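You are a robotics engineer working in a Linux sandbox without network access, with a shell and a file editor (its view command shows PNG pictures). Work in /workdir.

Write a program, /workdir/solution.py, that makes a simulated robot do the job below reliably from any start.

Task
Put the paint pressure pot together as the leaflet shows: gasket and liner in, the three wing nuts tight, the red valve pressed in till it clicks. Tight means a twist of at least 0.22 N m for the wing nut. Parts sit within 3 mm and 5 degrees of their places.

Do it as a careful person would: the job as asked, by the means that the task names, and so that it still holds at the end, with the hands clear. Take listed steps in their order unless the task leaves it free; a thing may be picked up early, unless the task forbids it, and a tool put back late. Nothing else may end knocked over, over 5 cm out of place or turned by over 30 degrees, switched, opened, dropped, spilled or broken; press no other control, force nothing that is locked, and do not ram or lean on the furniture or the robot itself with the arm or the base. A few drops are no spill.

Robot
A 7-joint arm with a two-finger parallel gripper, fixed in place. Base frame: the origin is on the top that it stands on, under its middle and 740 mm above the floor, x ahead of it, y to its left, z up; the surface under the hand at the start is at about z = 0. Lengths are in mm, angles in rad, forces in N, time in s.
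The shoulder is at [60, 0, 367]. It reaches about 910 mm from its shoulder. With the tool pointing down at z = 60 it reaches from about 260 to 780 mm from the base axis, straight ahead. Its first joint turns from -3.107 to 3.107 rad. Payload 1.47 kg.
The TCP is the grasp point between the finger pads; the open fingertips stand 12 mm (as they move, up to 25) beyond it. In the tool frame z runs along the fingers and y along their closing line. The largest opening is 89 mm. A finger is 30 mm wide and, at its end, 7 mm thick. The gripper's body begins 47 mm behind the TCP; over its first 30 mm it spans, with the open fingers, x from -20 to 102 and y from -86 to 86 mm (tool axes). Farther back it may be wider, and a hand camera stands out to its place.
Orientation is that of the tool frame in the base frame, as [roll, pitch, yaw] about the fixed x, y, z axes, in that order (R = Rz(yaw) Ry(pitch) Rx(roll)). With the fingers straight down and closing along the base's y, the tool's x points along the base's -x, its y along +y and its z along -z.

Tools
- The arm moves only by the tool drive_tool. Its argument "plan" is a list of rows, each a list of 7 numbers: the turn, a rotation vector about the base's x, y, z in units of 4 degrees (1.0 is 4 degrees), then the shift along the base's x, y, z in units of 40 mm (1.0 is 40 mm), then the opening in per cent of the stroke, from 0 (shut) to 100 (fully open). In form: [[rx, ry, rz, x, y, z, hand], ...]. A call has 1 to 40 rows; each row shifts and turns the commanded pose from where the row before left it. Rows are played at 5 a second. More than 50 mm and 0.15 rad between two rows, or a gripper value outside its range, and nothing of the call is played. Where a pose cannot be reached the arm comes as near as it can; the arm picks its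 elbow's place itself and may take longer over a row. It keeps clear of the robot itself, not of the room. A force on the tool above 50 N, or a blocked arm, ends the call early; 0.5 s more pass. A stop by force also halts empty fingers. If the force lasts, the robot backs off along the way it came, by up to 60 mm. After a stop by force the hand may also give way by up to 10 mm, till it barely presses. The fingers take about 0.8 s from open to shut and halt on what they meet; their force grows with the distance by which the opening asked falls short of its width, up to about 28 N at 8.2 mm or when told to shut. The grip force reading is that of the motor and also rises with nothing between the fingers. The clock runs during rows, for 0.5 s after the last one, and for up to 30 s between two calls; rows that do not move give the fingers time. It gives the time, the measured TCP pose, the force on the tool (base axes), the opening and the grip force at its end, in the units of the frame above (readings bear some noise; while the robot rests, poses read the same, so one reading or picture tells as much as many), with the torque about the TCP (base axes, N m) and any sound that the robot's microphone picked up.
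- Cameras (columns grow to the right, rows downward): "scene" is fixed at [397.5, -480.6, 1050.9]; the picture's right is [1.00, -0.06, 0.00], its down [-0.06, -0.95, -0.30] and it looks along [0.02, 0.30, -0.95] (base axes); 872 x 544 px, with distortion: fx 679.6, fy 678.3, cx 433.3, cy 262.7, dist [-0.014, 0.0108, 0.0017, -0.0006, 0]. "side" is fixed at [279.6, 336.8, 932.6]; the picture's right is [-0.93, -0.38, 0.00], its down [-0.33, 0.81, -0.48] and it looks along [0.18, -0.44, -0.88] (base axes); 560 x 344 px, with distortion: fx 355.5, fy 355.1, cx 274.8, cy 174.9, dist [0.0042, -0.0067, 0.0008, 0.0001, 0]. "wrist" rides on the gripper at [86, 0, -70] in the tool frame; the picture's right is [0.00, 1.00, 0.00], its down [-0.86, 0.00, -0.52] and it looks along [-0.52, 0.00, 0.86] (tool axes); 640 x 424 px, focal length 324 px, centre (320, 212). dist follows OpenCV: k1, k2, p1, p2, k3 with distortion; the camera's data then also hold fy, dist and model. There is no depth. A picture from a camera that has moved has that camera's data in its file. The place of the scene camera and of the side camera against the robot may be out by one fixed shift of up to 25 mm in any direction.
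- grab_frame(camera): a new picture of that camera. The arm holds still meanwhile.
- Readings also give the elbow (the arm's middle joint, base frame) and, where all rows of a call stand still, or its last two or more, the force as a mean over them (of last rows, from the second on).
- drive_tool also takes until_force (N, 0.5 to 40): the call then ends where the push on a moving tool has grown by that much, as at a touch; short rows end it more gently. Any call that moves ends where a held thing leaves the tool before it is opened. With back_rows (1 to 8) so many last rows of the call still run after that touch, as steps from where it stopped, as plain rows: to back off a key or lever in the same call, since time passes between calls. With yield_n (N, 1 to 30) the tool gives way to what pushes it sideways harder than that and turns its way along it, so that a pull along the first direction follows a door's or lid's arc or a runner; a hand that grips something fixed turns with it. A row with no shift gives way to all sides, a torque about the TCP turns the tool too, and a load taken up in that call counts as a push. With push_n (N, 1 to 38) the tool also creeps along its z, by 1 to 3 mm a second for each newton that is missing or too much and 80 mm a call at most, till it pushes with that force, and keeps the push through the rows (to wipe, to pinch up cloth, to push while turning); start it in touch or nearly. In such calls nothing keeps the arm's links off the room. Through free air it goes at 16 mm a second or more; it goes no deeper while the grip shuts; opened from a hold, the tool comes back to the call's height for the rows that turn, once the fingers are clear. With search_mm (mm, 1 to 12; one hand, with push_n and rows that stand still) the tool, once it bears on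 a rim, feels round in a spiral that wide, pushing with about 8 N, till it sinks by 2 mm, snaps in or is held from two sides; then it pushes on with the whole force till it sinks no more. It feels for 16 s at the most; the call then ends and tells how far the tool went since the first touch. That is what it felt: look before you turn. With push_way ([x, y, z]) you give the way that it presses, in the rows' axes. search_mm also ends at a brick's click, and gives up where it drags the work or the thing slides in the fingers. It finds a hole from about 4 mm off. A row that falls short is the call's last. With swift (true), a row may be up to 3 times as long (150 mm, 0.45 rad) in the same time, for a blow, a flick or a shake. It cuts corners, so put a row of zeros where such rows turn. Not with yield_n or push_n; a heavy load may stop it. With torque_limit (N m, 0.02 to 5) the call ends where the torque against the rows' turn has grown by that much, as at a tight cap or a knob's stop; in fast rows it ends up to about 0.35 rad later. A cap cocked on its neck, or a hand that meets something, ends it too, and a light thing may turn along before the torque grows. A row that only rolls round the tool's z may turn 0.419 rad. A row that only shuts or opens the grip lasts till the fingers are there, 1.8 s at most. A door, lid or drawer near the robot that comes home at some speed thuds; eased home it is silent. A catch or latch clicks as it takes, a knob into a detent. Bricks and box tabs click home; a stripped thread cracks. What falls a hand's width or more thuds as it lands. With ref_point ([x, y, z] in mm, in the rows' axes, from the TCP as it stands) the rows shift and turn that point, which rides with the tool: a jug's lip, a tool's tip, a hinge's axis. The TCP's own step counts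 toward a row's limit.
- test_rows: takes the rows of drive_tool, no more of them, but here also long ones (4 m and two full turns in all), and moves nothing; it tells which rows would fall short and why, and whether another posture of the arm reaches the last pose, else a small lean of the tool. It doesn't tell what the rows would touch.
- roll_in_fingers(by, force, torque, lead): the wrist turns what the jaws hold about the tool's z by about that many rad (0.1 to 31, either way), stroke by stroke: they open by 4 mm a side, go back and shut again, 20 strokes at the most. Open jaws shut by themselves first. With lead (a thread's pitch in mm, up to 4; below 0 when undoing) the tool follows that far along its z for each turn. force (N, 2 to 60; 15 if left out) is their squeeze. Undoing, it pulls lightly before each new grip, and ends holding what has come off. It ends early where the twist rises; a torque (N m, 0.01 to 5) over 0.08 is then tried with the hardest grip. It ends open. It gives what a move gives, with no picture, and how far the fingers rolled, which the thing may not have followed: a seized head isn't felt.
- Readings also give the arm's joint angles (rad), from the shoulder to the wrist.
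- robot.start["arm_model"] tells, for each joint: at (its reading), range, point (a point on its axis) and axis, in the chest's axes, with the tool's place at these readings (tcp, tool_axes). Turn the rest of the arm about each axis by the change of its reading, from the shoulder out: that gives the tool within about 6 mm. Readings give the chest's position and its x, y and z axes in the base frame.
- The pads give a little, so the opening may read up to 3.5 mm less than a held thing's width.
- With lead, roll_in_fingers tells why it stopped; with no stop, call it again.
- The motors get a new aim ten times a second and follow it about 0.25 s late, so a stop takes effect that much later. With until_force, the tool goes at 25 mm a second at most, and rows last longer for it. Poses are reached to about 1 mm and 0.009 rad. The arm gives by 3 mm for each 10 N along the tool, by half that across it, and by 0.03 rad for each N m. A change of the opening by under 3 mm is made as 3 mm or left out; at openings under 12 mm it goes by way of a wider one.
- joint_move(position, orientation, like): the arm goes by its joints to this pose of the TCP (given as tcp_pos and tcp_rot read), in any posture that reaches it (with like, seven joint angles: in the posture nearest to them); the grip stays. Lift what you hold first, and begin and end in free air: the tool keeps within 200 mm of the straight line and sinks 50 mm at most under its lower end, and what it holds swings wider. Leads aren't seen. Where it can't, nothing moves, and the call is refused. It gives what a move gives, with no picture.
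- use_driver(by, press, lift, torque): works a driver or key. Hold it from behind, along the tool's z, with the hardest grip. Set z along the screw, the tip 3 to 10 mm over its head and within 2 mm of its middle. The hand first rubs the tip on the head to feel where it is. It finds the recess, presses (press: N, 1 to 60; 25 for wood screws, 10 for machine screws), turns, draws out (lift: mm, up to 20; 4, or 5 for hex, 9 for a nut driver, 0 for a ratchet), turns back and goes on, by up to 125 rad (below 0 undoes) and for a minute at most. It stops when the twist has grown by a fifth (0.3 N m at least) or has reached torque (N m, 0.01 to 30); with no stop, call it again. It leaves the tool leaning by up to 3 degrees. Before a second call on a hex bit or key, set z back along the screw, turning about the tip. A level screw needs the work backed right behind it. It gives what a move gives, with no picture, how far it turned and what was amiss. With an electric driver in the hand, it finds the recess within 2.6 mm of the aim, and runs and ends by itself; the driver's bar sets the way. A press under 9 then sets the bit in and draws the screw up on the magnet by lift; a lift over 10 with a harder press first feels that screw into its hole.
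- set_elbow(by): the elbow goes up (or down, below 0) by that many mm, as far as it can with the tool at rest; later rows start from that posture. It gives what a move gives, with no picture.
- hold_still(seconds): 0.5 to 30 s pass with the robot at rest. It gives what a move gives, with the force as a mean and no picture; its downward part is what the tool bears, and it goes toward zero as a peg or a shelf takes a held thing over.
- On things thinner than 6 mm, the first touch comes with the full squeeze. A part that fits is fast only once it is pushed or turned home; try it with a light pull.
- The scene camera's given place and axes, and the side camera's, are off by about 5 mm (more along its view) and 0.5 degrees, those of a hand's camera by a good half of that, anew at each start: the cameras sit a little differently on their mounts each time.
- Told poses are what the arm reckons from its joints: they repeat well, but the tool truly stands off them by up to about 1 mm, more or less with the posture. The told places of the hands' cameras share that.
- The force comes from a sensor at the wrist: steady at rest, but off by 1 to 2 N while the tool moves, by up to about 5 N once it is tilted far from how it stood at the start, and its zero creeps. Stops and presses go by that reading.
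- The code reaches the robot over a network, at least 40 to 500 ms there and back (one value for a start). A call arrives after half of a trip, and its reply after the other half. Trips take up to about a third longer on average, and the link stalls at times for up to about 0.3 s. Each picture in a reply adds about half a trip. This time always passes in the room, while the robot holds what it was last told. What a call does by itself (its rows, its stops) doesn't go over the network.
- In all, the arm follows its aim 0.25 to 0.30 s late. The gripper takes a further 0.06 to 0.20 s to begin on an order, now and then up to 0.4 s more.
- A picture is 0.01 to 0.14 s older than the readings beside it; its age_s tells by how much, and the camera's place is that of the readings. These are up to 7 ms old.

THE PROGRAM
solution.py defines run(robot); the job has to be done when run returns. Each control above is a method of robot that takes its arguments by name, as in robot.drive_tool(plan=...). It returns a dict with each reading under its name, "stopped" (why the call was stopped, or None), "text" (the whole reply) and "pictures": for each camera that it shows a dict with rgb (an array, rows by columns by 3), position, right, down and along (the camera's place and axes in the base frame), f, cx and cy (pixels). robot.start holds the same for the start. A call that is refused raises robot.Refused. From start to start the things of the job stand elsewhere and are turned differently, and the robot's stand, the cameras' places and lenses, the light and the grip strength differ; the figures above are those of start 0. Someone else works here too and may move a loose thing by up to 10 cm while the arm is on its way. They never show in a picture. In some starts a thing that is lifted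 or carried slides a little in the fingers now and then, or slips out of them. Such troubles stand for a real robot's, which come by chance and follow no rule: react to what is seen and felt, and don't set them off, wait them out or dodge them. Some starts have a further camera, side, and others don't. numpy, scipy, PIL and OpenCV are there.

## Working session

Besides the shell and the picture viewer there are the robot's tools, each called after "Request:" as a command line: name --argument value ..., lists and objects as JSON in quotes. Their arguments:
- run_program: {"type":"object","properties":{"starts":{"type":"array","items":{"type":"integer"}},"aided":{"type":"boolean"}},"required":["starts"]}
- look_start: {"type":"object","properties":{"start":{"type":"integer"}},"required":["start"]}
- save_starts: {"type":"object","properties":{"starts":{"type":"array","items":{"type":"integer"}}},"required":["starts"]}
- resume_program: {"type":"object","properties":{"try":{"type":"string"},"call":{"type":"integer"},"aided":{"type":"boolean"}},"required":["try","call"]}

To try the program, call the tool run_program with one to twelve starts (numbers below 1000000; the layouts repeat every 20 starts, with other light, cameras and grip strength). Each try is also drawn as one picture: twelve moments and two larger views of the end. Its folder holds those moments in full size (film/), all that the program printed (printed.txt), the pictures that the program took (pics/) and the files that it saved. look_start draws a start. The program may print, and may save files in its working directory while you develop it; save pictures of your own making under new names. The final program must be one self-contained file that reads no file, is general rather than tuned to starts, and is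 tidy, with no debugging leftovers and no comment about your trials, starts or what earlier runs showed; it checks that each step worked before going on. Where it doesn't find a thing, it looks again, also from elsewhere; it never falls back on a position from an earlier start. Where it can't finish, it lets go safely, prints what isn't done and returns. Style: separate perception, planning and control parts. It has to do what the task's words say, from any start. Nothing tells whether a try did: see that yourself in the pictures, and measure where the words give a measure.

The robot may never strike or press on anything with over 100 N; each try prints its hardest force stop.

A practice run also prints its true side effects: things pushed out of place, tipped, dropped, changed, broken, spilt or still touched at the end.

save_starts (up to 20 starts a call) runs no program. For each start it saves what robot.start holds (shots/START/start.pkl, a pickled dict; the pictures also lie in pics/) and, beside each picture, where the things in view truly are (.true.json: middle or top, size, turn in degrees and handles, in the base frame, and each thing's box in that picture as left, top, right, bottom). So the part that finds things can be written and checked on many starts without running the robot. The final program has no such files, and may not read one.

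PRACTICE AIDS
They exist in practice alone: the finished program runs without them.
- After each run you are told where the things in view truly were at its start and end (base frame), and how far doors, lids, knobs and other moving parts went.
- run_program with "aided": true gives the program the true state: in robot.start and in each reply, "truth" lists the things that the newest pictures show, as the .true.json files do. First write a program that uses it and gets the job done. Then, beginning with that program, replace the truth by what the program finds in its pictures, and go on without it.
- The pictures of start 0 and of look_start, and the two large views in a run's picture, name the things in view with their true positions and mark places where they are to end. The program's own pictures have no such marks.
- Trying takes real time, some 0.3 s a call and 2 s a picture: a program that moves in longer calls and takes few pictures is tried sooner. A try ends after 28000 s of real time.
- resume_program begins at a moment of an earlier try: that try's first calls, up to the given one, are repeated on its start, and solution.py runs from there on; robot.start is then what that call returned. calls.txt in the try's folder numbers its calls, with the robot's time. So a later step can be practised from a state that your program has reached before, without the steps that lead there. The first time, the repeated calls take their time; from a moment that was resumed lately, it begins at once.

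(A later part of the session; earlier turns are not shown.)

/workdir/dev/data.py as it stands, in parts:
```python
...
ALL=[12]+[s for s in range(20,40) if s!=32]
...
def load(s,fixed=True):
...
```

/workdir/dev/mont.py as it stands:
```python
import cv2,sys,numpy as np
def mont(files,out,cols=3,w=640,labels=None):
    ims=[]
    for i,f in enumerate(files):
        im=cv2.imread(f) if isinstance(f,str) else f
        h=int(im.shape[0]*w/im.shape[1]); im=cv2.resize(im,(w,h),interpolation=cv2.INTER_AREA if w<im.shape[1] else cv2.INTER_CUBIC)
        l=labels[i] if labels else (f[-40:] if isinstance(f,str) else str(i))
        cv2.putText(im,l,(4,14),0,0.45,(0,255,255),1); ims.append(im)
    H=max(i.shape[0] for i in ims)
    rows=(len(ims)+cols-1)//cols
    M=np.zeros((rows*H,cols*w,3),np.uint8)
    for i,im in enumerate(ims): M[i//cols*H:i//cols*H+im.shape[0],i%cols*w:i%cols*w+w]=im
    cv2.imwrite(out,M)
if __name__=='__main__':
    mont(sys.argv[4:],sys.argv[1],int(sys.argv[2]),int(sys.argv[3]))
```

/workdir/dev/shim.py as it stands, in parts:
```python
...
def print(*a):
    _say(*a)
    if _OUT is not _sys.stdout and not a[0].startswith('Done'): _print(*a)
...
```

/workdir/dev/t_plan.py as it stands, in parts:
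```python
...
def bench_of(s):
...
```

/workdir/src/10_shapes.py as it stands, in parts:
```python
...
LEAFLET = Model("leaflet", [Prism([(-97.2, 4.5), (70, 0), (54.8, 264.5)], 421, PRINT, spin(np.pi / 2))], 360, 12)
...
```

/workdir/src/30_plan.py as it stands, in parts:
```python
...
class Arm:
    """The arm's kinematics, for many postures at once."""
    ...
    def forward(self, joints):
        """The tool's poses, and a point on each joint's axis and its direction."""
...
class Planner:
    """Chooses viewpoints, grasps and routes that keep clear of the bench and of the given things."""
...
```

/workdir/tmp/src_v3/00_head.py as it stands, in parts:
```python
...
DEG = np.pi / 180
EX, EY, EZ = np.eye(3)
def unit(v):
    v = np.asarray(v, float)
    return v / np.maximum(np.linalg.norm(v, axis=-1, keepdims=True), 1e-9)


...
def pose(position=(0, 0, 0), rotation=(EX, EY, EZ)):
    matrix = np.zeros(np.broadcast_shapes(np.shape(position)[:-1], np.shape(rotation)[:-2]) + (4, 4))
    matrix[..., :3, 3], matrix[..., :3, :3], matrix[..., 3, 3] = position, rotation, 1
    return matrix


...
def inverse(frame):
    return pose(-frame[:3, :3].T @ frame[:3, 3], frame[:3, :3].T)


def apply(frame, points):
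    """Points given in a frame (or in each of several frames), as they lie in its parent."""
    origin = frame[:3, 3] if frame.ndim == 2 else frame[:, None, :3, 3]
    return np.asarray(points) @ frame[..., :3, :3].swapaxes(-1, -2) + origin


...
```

```bash
cd /workdir && python3 - <<'E'
import cv2,json,numpy as np,glob
ims=[]
for d in ['runs/026_start67','runs/026_start87']+glob.glob('runs/*_start7')[:1]:
  row=[]
  for c in ('scene','side'):
    im=cv2.imread(f'{d}/pics/000_{c}.png'); j=json.load(open(f'{d}/pics/000_{c}.json'))
    for p in ((332,348,705),(353,303,763),(560,401,813),(394,489,0)):
        v=np.array(p)-j['position']; z=v@j['along']
        f=j.get('f') or j.get('fx')
        if z>0: cv2.circle(im,(int(j['cx']+f*(v@j['right'])/z),int(j['cy']+f*(v@j['down'])/z)),5,(0,0,255),2)
    row.append(cv2.resize(im,(600,380)))
  ims.append(np.hstack(row))
cv2.imwrite('tmp/a.jpg',np.vstack(ims))
E
```

```text
(no output)
```

View /workdir/tmp/a.jpg

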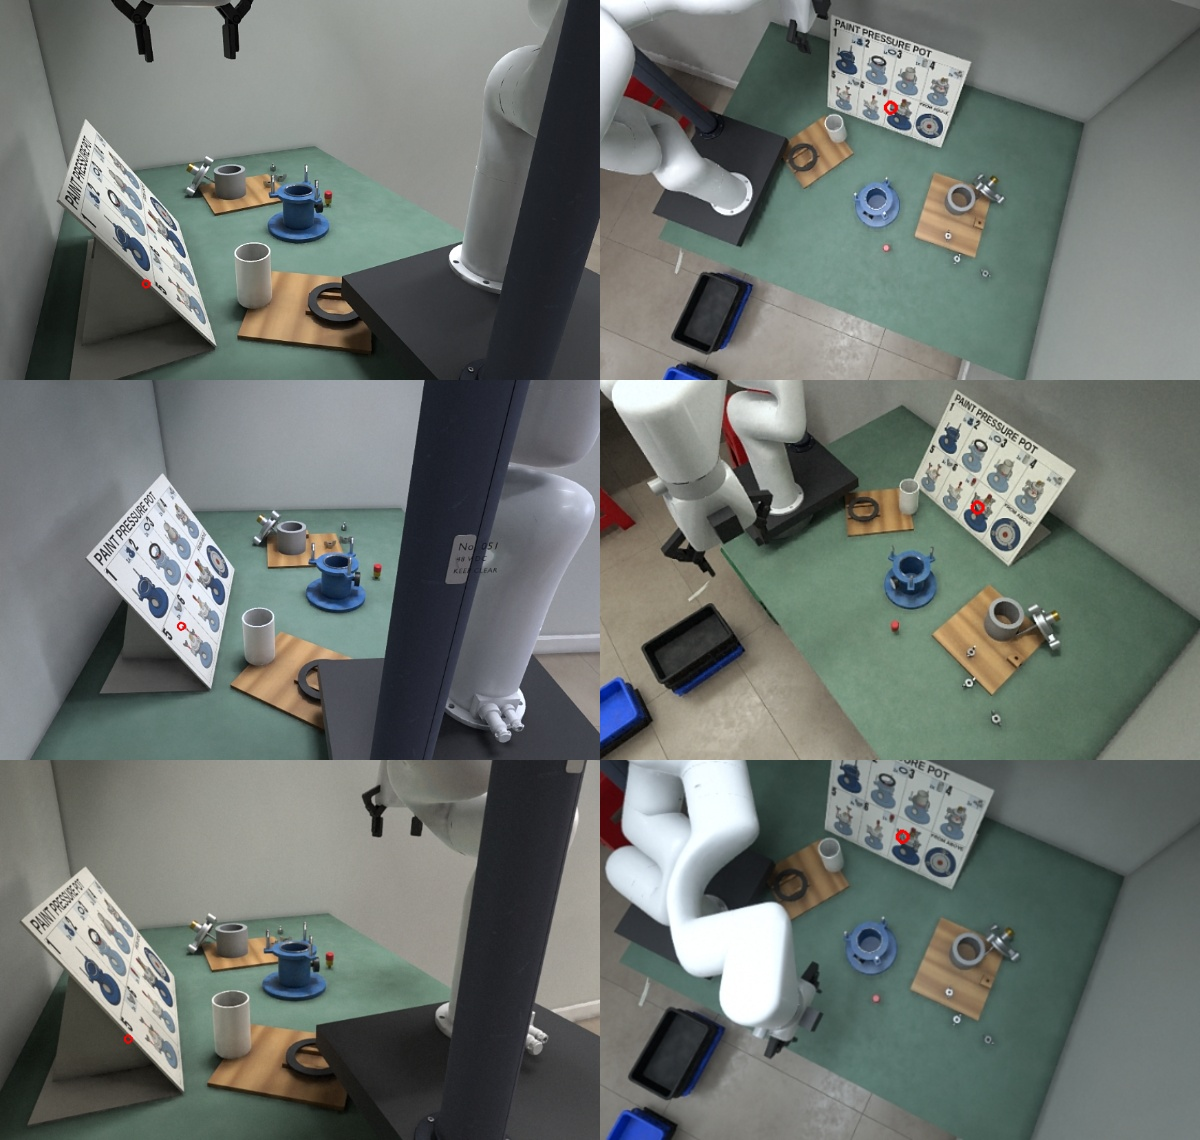

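```bash
cd /workdir/dev && python3 - <<'E'
from t_plan import *
import json
j=json.load(open('/workdir/runs/026_start67/pics/000_side.json')); im=cv2.imread('/workdir/runs/026_start67/pics/000_side.png'); H,W=im.shape[:2]
f=j.get('f') or j.get('fx')
def ray(u,v,z=0):
    u=(u-600)*W/600; v=v*H/380
    d=np.array(j['along'])+np.array(j['right'])*(u-j['cx'])/f+np.array(j['down'])*(v-j['cy'])/f
    return np.array(j['position'])+d*(z-j['position'][2])/d[2]
for p in ((775,20),(1085,122),(1030,385),(660,240)): print(ray(*p))
print('post',ray(708,125,100))
s,log=pickle.load(open('/workdir/runs/026_start67/log.pkl','rb'))
arm=Arm(s)
for i in (156,157,158,159):
    q=np.array(log[i][2]['joint angles']); T,P,A=arm.forward(q[None]); print(i+1,P[0,3:].round(),(T[0]@(0,0,-235,1)).round())
b=bench_of(27); print(Planner(arm,b.mat,[]).planes)
E
```

```text
[-146.18  673.83    0.  ]
[1056.82  670.34    0.  ]
[1075.   -188.11    0.  ]
[-148.47 -195.59    0.  ]
post [-114.64  182.39  100.  ]
157 [[164.  12. 646.]
 [457. 143. 789.]
 [457. 143. 789.]
 [561. 190. 835.]] [490. 150. 858.   1.]
158 [[ 64. 110. 644.]
 [318. 329. 748.]
 [318. 329. 748.]
 [415. 325. 823.]] [343. 283. 804.   1.]
159 [[ 71. 124. 637.]
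 [332. 348. 705.]
 [332. 348. 705.]
 [429. 338. 781.]] [353. 303. 763.   1.]
160 [[ 69. 128. 635.]
 [334. 348. 706.]
 [334. 348. 706.]
 [431. 337. 782.]] [355. 302. 764.   1.]
[[  0.     0.     1.     1.  ]
 [  0.96  -0.26  -0.   376.3 ]
 [  0.77  -0.64  -0.   396.02]
 [ -0.05  -1.    -0.   640.22]
 [  0.97   0.26  -0.   376.41]
 [  0.7    0.71  -0.   391.35]
 [ -0.5    0.87  -0.   639.78]
 [ -0.26   0.97  -0.   604.66]
 [ -1.     0.    -0.   950.  ]
 [ -0.95  -0.32  -0.   996.12]]
```

```bash
cd /workdir && cat > dev/overhead.py <<'E'
import cv2,json,numpy as np,glob,re,sys
P=np.array([(x,y,z) for x in range(0,900,100) for y in range(-600,601,100) for z in (600,700,800)],float)
best={}
for f in glob.glob('runs/*/pics/000_s*.json')+glob.glob('shots/*/pics/000_s*e.json'):
    if 'true' in f: continue
    n=int(re.search(r'(?:start|shots/)(\d+)',f).group(1)); j=json.load(open(f)); F=j.get('f') or j.get('fx')
    v=P-j['position']; z=v@j['along']; u=F*(v@j['right'])/z; w=F*(v@j['down'])/z
    sc=((z>0)&(abs(u)<j['cx'])&(abs(w)<j['cy'])).mean()
    if sc>best.get(n%20,(-1,))[0]: best[n%20]=(sc,f,n)
ims=[]
for k in range(20):
    sc,f,n=best[k]; im=cv2.resize(cv2.imread(f[:-4]+'png'),(360,230)); cv2.putText(im,f'{k} ({n}) {sc:.2f}',(5,18),0,.6,(0,255,255),2); ims.append(im)
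cv2.imwrite('tmp/a.jpg',np.vstack([np.hstack(ims[i:i+4]) for i in range(0,20,4)]))
E
python3 dev/overhead.py
```

```text
(no output)
```

View /workdir/tmp/a.jpg

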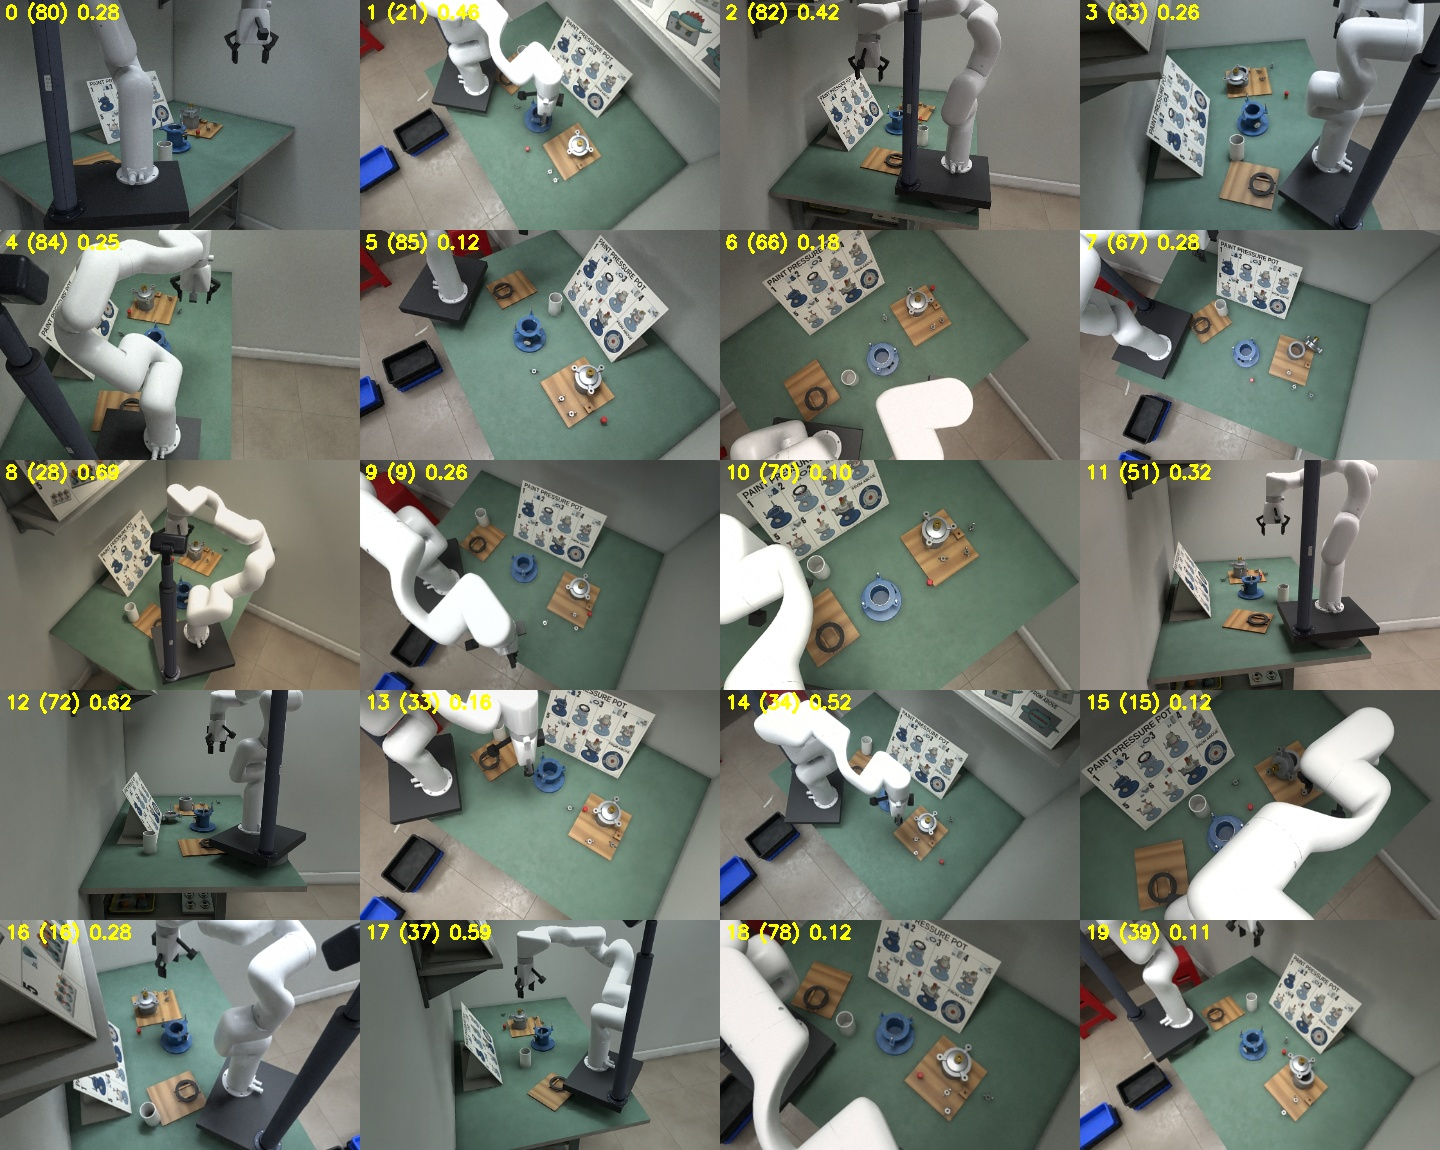

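```bash
cd /workdir && python3 - <<'E'
import cv2,numpy as np
ims=[]
for n in (37,34,28,21):
    im=cv2.imread(f'shots/{n}/pics/000_side.png'); print(n,im.shape)
    im=cv2.resize(im,None,fx=720/im.shape[1],fy=720/im.shape[1]); o=np.zeros((480,720,3),np.uint8); o[:min(480,len(im))]=im[:480]; ims.append(np.clip(o*1.5,0,255).astype(np.uint8))
cv2.imwrite('tmp/a.jpg',np.vstack([np.hstack(ims[:2]),np.hstack(ims[2:])]))
E
```

```text
37 (344, 560, 3)
34 (344, 560, 3)
28 (344, 560, 3)
21 (344, 560, 3)
```

View /workdir/tmp/a.jpg

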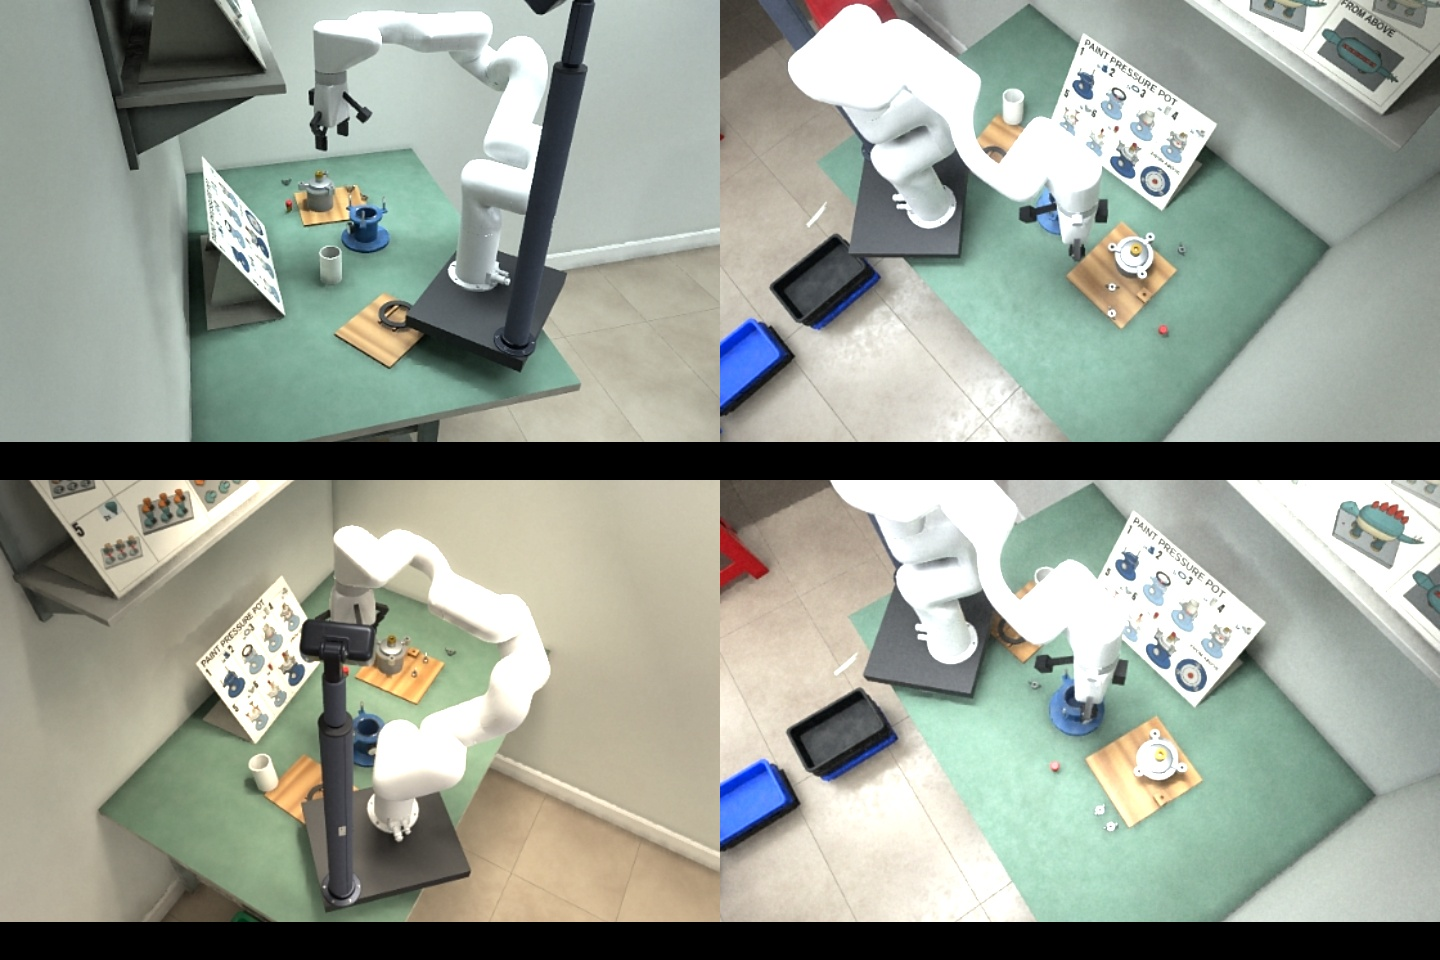

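```bash
cd /workdir/dev && python3 - <<'E'
from t_plan import *
import json
def cam(n):
    j=json.load(open(f'/workdir/shots/{n}/pics/000_side.json')); f=j.get('f') or j.get('fx')
    def ray(u,v):
        u*=560/720; v*=560/720
        return np.array(j['position']),np.array(j['along'])+np.array(j['right'])*(u-j['cx'])/f+np.array(j['down'])*(v-j['cy'])/f
    return ray
def hit(r,n,p): o,d=r; return o+d*((p-o)@n)/(d@n)
for n,wall,back,front in ((37,((192,440),(187,173)),[(116,99),(118,110),(136,168)],(286,84)),(28,((100,330),(333,92)),[(14,92),(45,138)],(108,137)),(34,((308,4),(611,247)),[],(677,143))):
    r=cam(n); a,b=[hit(r(*p),EZ,np.zeros(3)) for p in wall]; x=unit(b-a); y=np.cross(EZ,x); F=inverse(pose(b,np.c_[x,y,EZ]))
    print(n,'far corner',b,'yaw',np.arctan2(x[1],x[0])/DEG,'robot',apply(F,(60,0,0)))
    for p in back: P=hit(r(*p),y,a); print('  back',apply(F,P))
    if back: z=hit(r(*back[0]),y,a)[2]
    print('  front',apply(F,hit(r(*front),EZ,EZ*z)))
    b=bench_of(n); L=[t for t in b.fixtures if t.model is LEAFLET][0]; print('  leaflet',(F@L.pose)[:3].round(2).tolist())
for s in ALL:
    b=bench_of(s); L=[t for t in b.fixtures if t.model is LEAFLET][0]; m=apply(inverse(L.pose),b.mat)
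    print(s,L.pose[:2,3].round(),round(np.arctan2(L.pose[1,0],L.pose[0,0])/DEG),'shoulder in leaflet frame',apply(inverse(L.pose),(60,0,0)).round(),'mat',m.min(0).round(),m.max(0).round())
E
grep -n "^LEAFLET" -B3 -A8 ../src/10_shapes.py
```

```text
37 far corner [1202.95 -173.59    0.  ] yaw -45.17059476271963 robot [-928.89 -688.21    0.  ]
  back [-1123.09     0.     717.09]
  back [-1127.69    -0.     702.3 ]
  back [-1086.62     0.     587.14]
  front [-1120.49  -243.74   717.09]
  leaflet [[1.0, -0.02, 0.0, -650.56], [0.02, 1.0, 0.0, -121.69], [0.0, 0.0, 1.0, 0.0]]
28 far corner [1146.81  -96.48    0.  ] yaw -44.99773738002938 robot [-836.75 -700.24    0.  ]
  back [-1081.27     0.     719.82]
  back [-1070.14     0.     597.92]
  front [-1082.28  -240.26   719.82]
  leaflet [[1.0, -0.05, 0.0, -589.94], [0.05, 1.0, 0.0, -128.2], [0.0, 0.0, 1.0, 0.0]]
34 far corner [1148.12  -77.69    0.  ] yaw -45.00333900316773 robot [-824.31 -714.53    0.  ]
  front [-115.27 -244.36  719.82]
  leaflet [[1.0, -0.07, 0.0, -630.59], [0.07, 1.0, 0.0, -181.36], [0.0, 0.0, 1.0, 0.0]]
12 [625. 183.] -47 shoulder in leaflet frame [-251. -538.    0.] mat [-565. -676.    0.] [650. 158.   0.]
20 [732.  47.] -50 shoulder in leaflet frame [-396. -545.    0.] mat [-643. -678.    0.] [575. 165.   0.]
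21 [588. 178.] -38 shoulder in leaflet frame [-306. -465.    0.] mat [-572. -753.    0.] [627. 211.   0.]
22 [403. 584.] -9 shoulder in leaflet frame [-247. -630.    0.] mat [-392. -712.    0.] [646. 108.   0.]
23 [641. 206.] -50 shoulder in leaflet frame [-216. -577.    0.] mat [-562. -711.    0.] [688. 143.   0.]
24 [513. 429.] -1 shoulder in leaflet frame [-445. -437.    0.] mat [-496. -678.    0.] [448. 157.   0.]
25 [727. 110.] -50 shoulder in leaflet frame [-344. -582.    0.] mat [-642. -715.    0.] [606. 119.   0.]
26 [701.  97.] -46 shoulder in leaflet frame [-376. -528.    0.] mat [-629. -717.    0.] [573. 124.   0.]
27 [394. 489.] -1 shoulder in leaflet frame [-325. -495.    0.] mat [-377. -685.    0.] [568. 145.   0.]
28 [639. 230.] -42 shoulder in leaflet frame [-276. -558.    0.] mat [-607. -735.    0.] [582. 148.   0.]
29 [644. 124.] -44 shoulder in leaflet frame [-334. -495.    0.] mat [-627. -651.    0.] [570. 210.   0.]
30 [715. 167.] -45 shoulder in leaflet frame [-345. -581.    0.] mat [-593. -723.    0.] [602. 119.   0.]
31 [436. 617.] 1 shoulder in leaflet frame [-387. -610.    0.] mat [-423. -716.    0.] [508.  80.   0.]
33 [746.  95.] -42 shoulder in leaflet frame [-446. -530.    0.] mat [-634. -718.    0.] [537. 178.   0.]
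34 [574. 240.] -41 shoulder in leaflet frame [-230. -518.    0.] mat [-595. -712.    0.] [599. 199.   0.]
35 [553. 282.] -44 shoulder in leaflet frame [-159. -545.    0.] mat [-549. -700.    0.] [648. 152.   0.]
36 [599. 158.] -50 shoulder in leaflet frame [-225. -514.    0.] mat [-568. -693.    0.] [683. 174.   0.]
37 [658. 202.] -44 shoulder in leaflet frame [-290. -561.    0.] mat [-583. -711.    0.] [614. 141.   0.]
38 [ 539. -227.] -87 shoulder in leaflet frame [-252. -466.    0.] mat [-603. -548.    0.] [572. 230.   0.]
39 [ 610. -374.] -95 shoulder in leaflet frame [-325. -581.   -0.] mat [-633. -642.   -0.] [476. 105.  -0.]
258-GASKET_BOARD = Model("gasket board", [
259-    block(-84.5, 84.5, 199, 0, 8, WOOD),
260-    *(block(x - 3.8, x + 3.8, 99.5, 8, 17, WOOD, pose((0, -45.7, 0))) for x in (-22, 22))], 360, 5)
261:LEAFLET = Model("leaflet", [Prism([(-97.2, 4.5), (70, 0), (54.8, 264.5)], 421, PRINT, spin(np.pi / 2))], 360, 12)
262-ROBOT_FOOT = Model("robot's foot", [
263-    block(-140, 130, 340, 55, 100, BLACK, pose((0, 40, 0))), tube(0, 130, 0, 55, GREY),
264-    tube(0, 63, 100, 300, GREY, pose((60, 0, 0)))], 360, 10)
```

```bash
cd /workdir && cp -r src tmp/src_v4 && cat dev/ed.py && head -30 dev/data.py && cat dev/t_drop.py && cd dev && python3 - <<'E'
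from t_plan import *
import json
def cam(n):
    j=json.load(open(f'/workdir/shots/{n}/pics/000_side.json')); f=j.get('f') or j.get('fx')
    def ray(u,v):
        u*=560/720; v*=560/720
        return np.array(j['position']),np.array(j['along'])+np.array(j['right'])*(u-j['cx'])/f+np.array(j['down'])*(v-j['cy'])/f
    return ray
def hit(r,n,p): o,d=r; return o+d*((p-o)@n)/(d@n)
for n,foot,head in ((37,(515,343),[(528,8),(575,68),(562,68),(587,68)]),(28,(342,408),[(302,155),(377,155),(338,142),(335,240)])):
    r=cam(n); P=hit(r(*foot),EZ,100*EZ); nn=unit((P-r(0,0)[0])*[1,1,0]); print(P,[hit(r(*h),nn,P).round() for h in head])
E
```

```text
def ed(f,*pairs):
    p='/workdir/src/'+f if '/' not in f else f; s=open(p).read()
    for a,b in zip(pairs[::2],pairs[1::2]):
        if isinstance(a,tuple):
            i=s.index(a[0]); j=s.index(a[1],i+1) if a[1] else len(s); s=s[:i]+b+s[j:]
        else:
            assert s.count(a)==1,(s.count(a),a); s=s.replace(a,b)
    open(p,'w').write(s)
import sys,glob,pickle,time,os
sys.path.insert(0,'/workdir/dev')
os.environ['OPENBLAS_NUM_THREADS']='1'
_t=time.time()
for _f in sorted(glob.glob('/workdir/src/*.py')): exec(compile(open(_f).read(),_f,'exec'))
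cv2.setNumThreads(1)
from mont import mont
np.set_printoptions(suppress=True,precision=2,linewidth=170)
ALL=[12]+[s for s in range(20,40) if s!=32]
FIX=pickle.load(open('/workdir/tmp/fix.pkl','rb'))
NAMES={'pressure pot':(POT,(0,0,68)),'black gasket':(GASKET,(0,0,2.6)),'cup':(LINER,(0,0,45.7)),'pot lid':(LID,(0,10,-8)),'nut':(NUT,(0,0,11.6)),'valve':(VALVE,(0,0,20)),'lid board':(LID_BOARD,(0,0,39)),'gasket board':(GASKET_BOARD,(0,0,8.7)),'leaflet':(LEAFLET,(0,0,133))}
def true_things(truths):
    o=[]
    for t in truths:
        for n,(m,off) in NAMES.items():
            if t['name'].endswith(n):
                R=rot(EZ*t['yaw']*DEG)@rot(EX*t['tilt']*DEG*(t['tilt']==180)); th=Thing(m,pose(np.array(t['centre'])-R@off,R)); th.t=t; th.off=np.array(off,float)
                if not any(u.model is m and norm(u.middle-th.middle)<6 for u in o): o.append(th)
    return o
def load(s,fixed=True):
    d=s if isinstance(s,str) else sorted(glob.glob(f'/workdir/runs/00[4-7]_start{s}'))[0]
    cam=Camera(); vs=[]; T=[]
    if fixed: cam.error=FIX[s if not isinstance(s,str) else 0]
    for x in pickle.load(open(d+'/shots.pkl','rb')):
        if 'dist' in x['pic']: continue
        v=View(x['pic'],cam,pose(x['p'],x['R']),x['w']); v.tag=x['tag']; v.rgb=x['pic']['rgb']; v.truth=x['truth']; vs.append(v); T+=x['truth'] or []
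    cam.learn_mat(vs[:9])
    return vs,true_things(T)
def overlay(v,things,size=480,pad=12,others=()):
    cov=v.cover(others)
from t_plan import *
rng=np.random.default_rng(int(sys.argv[1]))
def stable(m):
    H=ConvexHull(m.points); com={NUT:9.3,LID:12,VALVE:22,LINER:39,GASKET:2.2}[m]*EZ
    up=unit(rng.normal(size=3)); P=m.points[H.vertices]-com
    for k in range(400):
        c=unit(up+rng.normal(size=(30,3))*0.05*0.99**k); h=-(c@P.T).min(1)
        if h.min()< -(P@up).min(): up=c[h.argmin()]
    return rot(EZ*rng.uniform(0,7))@swing(up,EZ)
for it in range(int(sys.argv[2])):
    s=rng.choice(ALL); b=bench_of(s); arm=Arm(pickle.load(open(f'/workdir/shots/{s}/start.pkl','rb')))
    order=[GASKET,LINER,LID,NUT,VALVE]; m=[NUT,NUT,NUT,LID,LINER,VALVE,GASKET][it%7]; part=PARTS[m]; k=0
    for t in b.loose:
        if order.index(t.model)<order.index(m):
            t.pose=b.pot.pose@(STUDS[k] if t.model is NUT else pose())@pose(EZ*PARTS[t.model].seat); k+=t.model is NUT
    t=rng.choice([t for t in b.loose if t.model is m]); seat=b.pot.pose@(STUDS[rng.integers(3)] if m is NUT else pose())@pose(EZ*part.seat); p0=t.middle
    while True:
        p=(p0+(b.pot.middle-p0)*rng.uniform()+rng.normal(size=3)*40)*[1,1,0]; t.pose=pose(p)@m.resting(stable(m) if m is not GASKET else np.eye(3))
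        if any(o.distance((p+4*EZ)[None])[0]<-3 for o in b.fixtures): t.pose=shifted(t.pose,8*EZ)
        elif b.pot.distance((p+6*EZ)[None])[0]<-3: t.pose=shifted(t.pose,12.5*EZ)
        if min(o.distance(t.hull).min() for o in b.things(t))>-0.5: break
    o='%s %d T%.0f z%.0f pot%.0f r%.0f'%(m.name.split()[-1],s,tilt(t.pose)/DEG,t.hull[:,2].min(),norm((t.middle-b.pot.middle)[:2]),norm((t.middle-arm.shoulder)[:2])); t0=time.time()
    P=Planner(arm,b.mat,b.things(t))
    for _ in range(5):
        tr=P.to_seat(part,t,seat)
        if tr: o+=' | SEAT '+describe(arm,t,tr).split('tipz')[0]; break
        tr=P.to_mat(part,t); o+=' | MAT '+describe(arm,t,tr).split('tipz')[0]
        if not tr:
            t1=time.time(); p=P.push(t); o+=' | PUSH '+('NONE' if not p else 'lean %.0f %.0fs'%(lean_of(p[0])/DEG,time.time()-t1))
            if not p: pickle.dump((s,t.pose),open(f'/workdir/tmp/drop{sys.argv[1]}_{it}.pkl','wb')); o+=str([(u.model.name,round(float(u.distance(t.middle[None])[0]))) for u in b.things(t) if u.distance(t.middle[None])[0]<50]); break
            t.pose=shifted(t.pose,p[1])
            while P._room(t.hull,0).min()>1.2 or (t.hull[:,2].min()>1 and P._room(t.hull,0).min()>.3): t.pose=shifted(t.pose,-.3*EZ)
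            continue
        t.pose=tr.goal; o+='T%.0f'%(tilt(t.pose)/DEG)
        if tilt(t.pose)<30*DEG: t.pose=pose(t.middle*[1,1,0])
    print(o,'%.0fs'%(time.time()-t0),flush=True)
[-108.81  146.84  100.  ] [array([-27., 162., 802.]), array([-113.,  146.,  716.]), array([-94., 150., 713.]), array([-131.,  143.,  718.])]
[-103.07  171.28  100.  ] [array([-95., 209., 892.]), array([-114.,  117.,  888.]), array([-104.,  164.,  912.]), array([-103.,  173.,  718.])]
```

```bash
cd /workdir && sed -n 150,262p src/10_shapes.py
```

```text
        cells = (points - self.origin) / self.cell
        within = np.clip(cells, 0, np.array(self.field.shape) - 1)
        near = ndimage.map_coordinates(self.field, within.T, order=1)
        beyond = norm(cells - within) * self.cell
        return np.where(beyond > 0, np.sqrt(near ** 2 + beyond ** 2 + 18 * self.cell * beyond), near)

    def _hides(self, points, eye):
        """Whether the model stands between each of the points and the eye (all in its frame)."""
        starts = ((points - self.origin) / self.cell + 0.5).astype(np.float32).T
        rays, hidden = unit(eye - points).astype(np.float32).T, np.zeros(len(points), bool)
        gone, live = np.full(len(points), 2, np.float32), np.arange(len(points))
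        while len(live):
            cells = (starts[:, live] + gone[live] * rays[:, live]).astype(np.intp)
            room = self.field.ravel()[np.ravel_multi_index(cells, self.field.shape, mode="clip")] / self.cell
            hidden[live] = room < -0.2
            gone[live] += np.maximum(room, 1)
            live = live[(room >= -0.2) & (gone[live] < 2 * self.radius / self.cell)]
        return hidden

    def visible_edges(self, eye):
        sight = eye - self.points
        left, right = np.sum(sight * self.left, 1) > 0, np.sum(sight * self.right, 1) > 0
        index = np.flatnonzero((left != right) | (left & self.crease))
        lifted = self.points[index] + 0.7 * self.cell * unit(self.left[index] + self.right[index])
        return index[~self._hides(lifted, eye)]

    def visible_skin(self, eye):
        index = np.flatnonzero(np.sum(unit(eye - self.skin) * self.skin_normals, 1) > 0.4)
        return index[~self._hides(self.skin[index] + 0.7 * self.cell * self.skin_normals[index], eye)]

    def template(self, direction):
        """Rows of point, tangent and colour as seen from about that direction: edges, faces, and a rim around."""
        if direction not in self._templates:
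            eye = self.middle + unit(direction) * (250 + 2 * self.radius)
            edges, skin = spread(self.visible_edges(eye), EDGE_SAMPLES), spread(self.visible_skin(eye), FACE_SAMPLES)
            rays = unit(self.points[edges] - eye)
            aside = 0.2 * self.radius * unit(np.cross(rays, self.tangents[edges]))
            rim = np.vstack([self.points[edges] + aside, self.points[edges] - aside])
            behind = eye + unit(rim - eye) * (norm(eye - self.middle) + self.radius)
            rim = rim[spread(np.flatnonzero(~self._hides(behind, eye)), RIM_SAMPLES)]
            self._templates[direction] = np.vstack([
                np.c_[self.points[edges], self.tangents[edges], np.zeros(len(edges))],
                np.c_[self.skin[skin], self.skin_normals[skin], self.skin_colours[skin]],
                np.c_[rim, unit(rim), np.full(len(rim), self.colour)]]).astype(np.float32)
        return self._templates[direction]

    def rotations(self, tilts, step):
        """Rotations, about `step` apart, that give the axis these tilts."""
        spins = self.period * fractions(self.period, step)
        return np.array([rot(heading(2 * np.pi * share) * angle) @ rot(EZ * turn) for angle in tilts
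                         for share in fractions(2 * np.pi * np.sin(angle), step) for turn in spins])

    def resting(self, rotation):
        """The pose with this rotation that has the middle over the origin and the lowest point level with it."""
        x, y, _ = -rotation @ self.middle
        return pose((x, y, -(self.hull @ rotation[2]).min()), rotation)


@dataclass(eq=False)
class Thing:
    """A model at a pose, with the share (0 to 1) to which the pictures bore that out."""
    model: Model
    pose: np.ndarray
    support: float = 0.0

    @property
    def middle(self):
        return apply(self.pose, self.model.middle)

    @property
    def hull(self):
        return apply(self.pose, self.model.hull)

    def distance(self, points):
        return self.model.distance(apply(inverse(self.pose), points))


STUD_CIRCLE, STUD_TOP, LUG_HEIGHT, PITCH, BOARD_TOP = 58.0, 135.5, 21.9, 1.25, 8.0
SPOKES = [spin(angle * DEG) for angle in (90, 210, 330)]
STUDS = [spoke @ pose((STUD_CIRCLE, 0, 0)) for spoke in SPOKES]
WING = [(8.98, 0.3), (18.2, 11.7), (18.3, 19.6), (14.7, 21.8), (10.2, 20.7), (7.65, 12.6)]
LID_STAND = pose((0, 38, 77.6))

POT = Model("pot", [
    Lathe([(0, 0), (70, 0), (70, 12.5), (36, 12.5), (36, 84), (49, 84), (49, 91.7), (31, 91.7), (31, 17), (0, 17)],
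          BLUE),
    Lathe([(31, 91.7), (33.3, 91.7), (31.1, 95.8)], GREY),
    *(block(45, 66.7, 17.5, 85, 90.5, BLUE, spoke) for spoke in SPOKES),
    *(tube(0, 3.8, 90.5, STUD_TOP, GREY, stud) for stud in STUDS)], 120, 3.5)
GASKET = Model("gasket", [tube(33.9, 48, 0, 4.4, BLACK)], 0, 3, (10, 20, 30, 45))
LINER = Model("liner", [Lathe([(0, 0), (29.05, 0), (29.05, 90.5), (26.3, 90.5), (26.3, 3), (0, 3)], GREY)],
              0, 3, (12, 25, 80, 90, 100, 168, 180))
LID = Model("lid", [
    Lathe([(0, 18.8), (31.7, 18.8), (31.7, 0), (48, 0), (48, 5.9), (35, 5.9), (35, 18.9), (13, 23.5), (13, 38),
           (0, 38)], GREY),
    tube(5.5, 12.9, 38, 49.9, BRASS),
    tube(0, 3.45, -65, 18.8, GREY),
    *(block(33, 50, 11.7, 6, 16.6, GREY, spoke) for spoke in SPOKES),
    *(tube(4.4, 10.5, 0, LUG_HEIGHT, GREY, stud) for stud in STUDS)], 120, 3.5, range(15, 181, 15), shiny=True)
NUT = Model("wing nut", [tube(4, 9, 0, 12.8, GREY), Prism(WING, 3.5, GREY), Prism(WING, 3.5, GREY, spin(np.pi))],
            180, 1.5, (15, 30, 50, 70, 90, 110, 129, 155, 180), shiny=True)
VALVE = Model("valve", [
    Lathe([(0, 23), (9.8, 23), (9.8, 37.5), (7.5, 39.8), (0, 39.8)], RED),
    Lathe([(0, 0), (3.46, 0), (3.46, 10.4), (8.9, 10.4), (8.9, 23), (0, 23)], BRASS)],
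    0, 1.5, (15, 45, 70, 90, 110, 135, 160, 180))
LID_BOARD = Model("lid board", [
    block(-99.5, 99.5, 219, 0, 8, WOOD), block(-15, 15, 30, 8, 21, WOOD, pose((83, -5, 0))),
    tube(30.6, 42, -69.6, 0, GREY, LID_STAND)], 360, 5)
GASKET_BOARD = Model("gasket board", [
    block(-84.5, 84.5, 199, 0, 8, WOOD),
    *(block(x - 3.8, x + 3.8, 99.5, 8, 17, WOOD, pose((0, -45.7, 0))) for x in (-22, 22))], 360, 5)
LEAFLET = Model("leaflet", [Prism([(-97.2, 4.5), (70, 0), (54.8, 264.5)], 421, PRINT, spin(np.pi / 2))], 360, 12)
ROBOT_FOOT = Model("robot's foot", [
```

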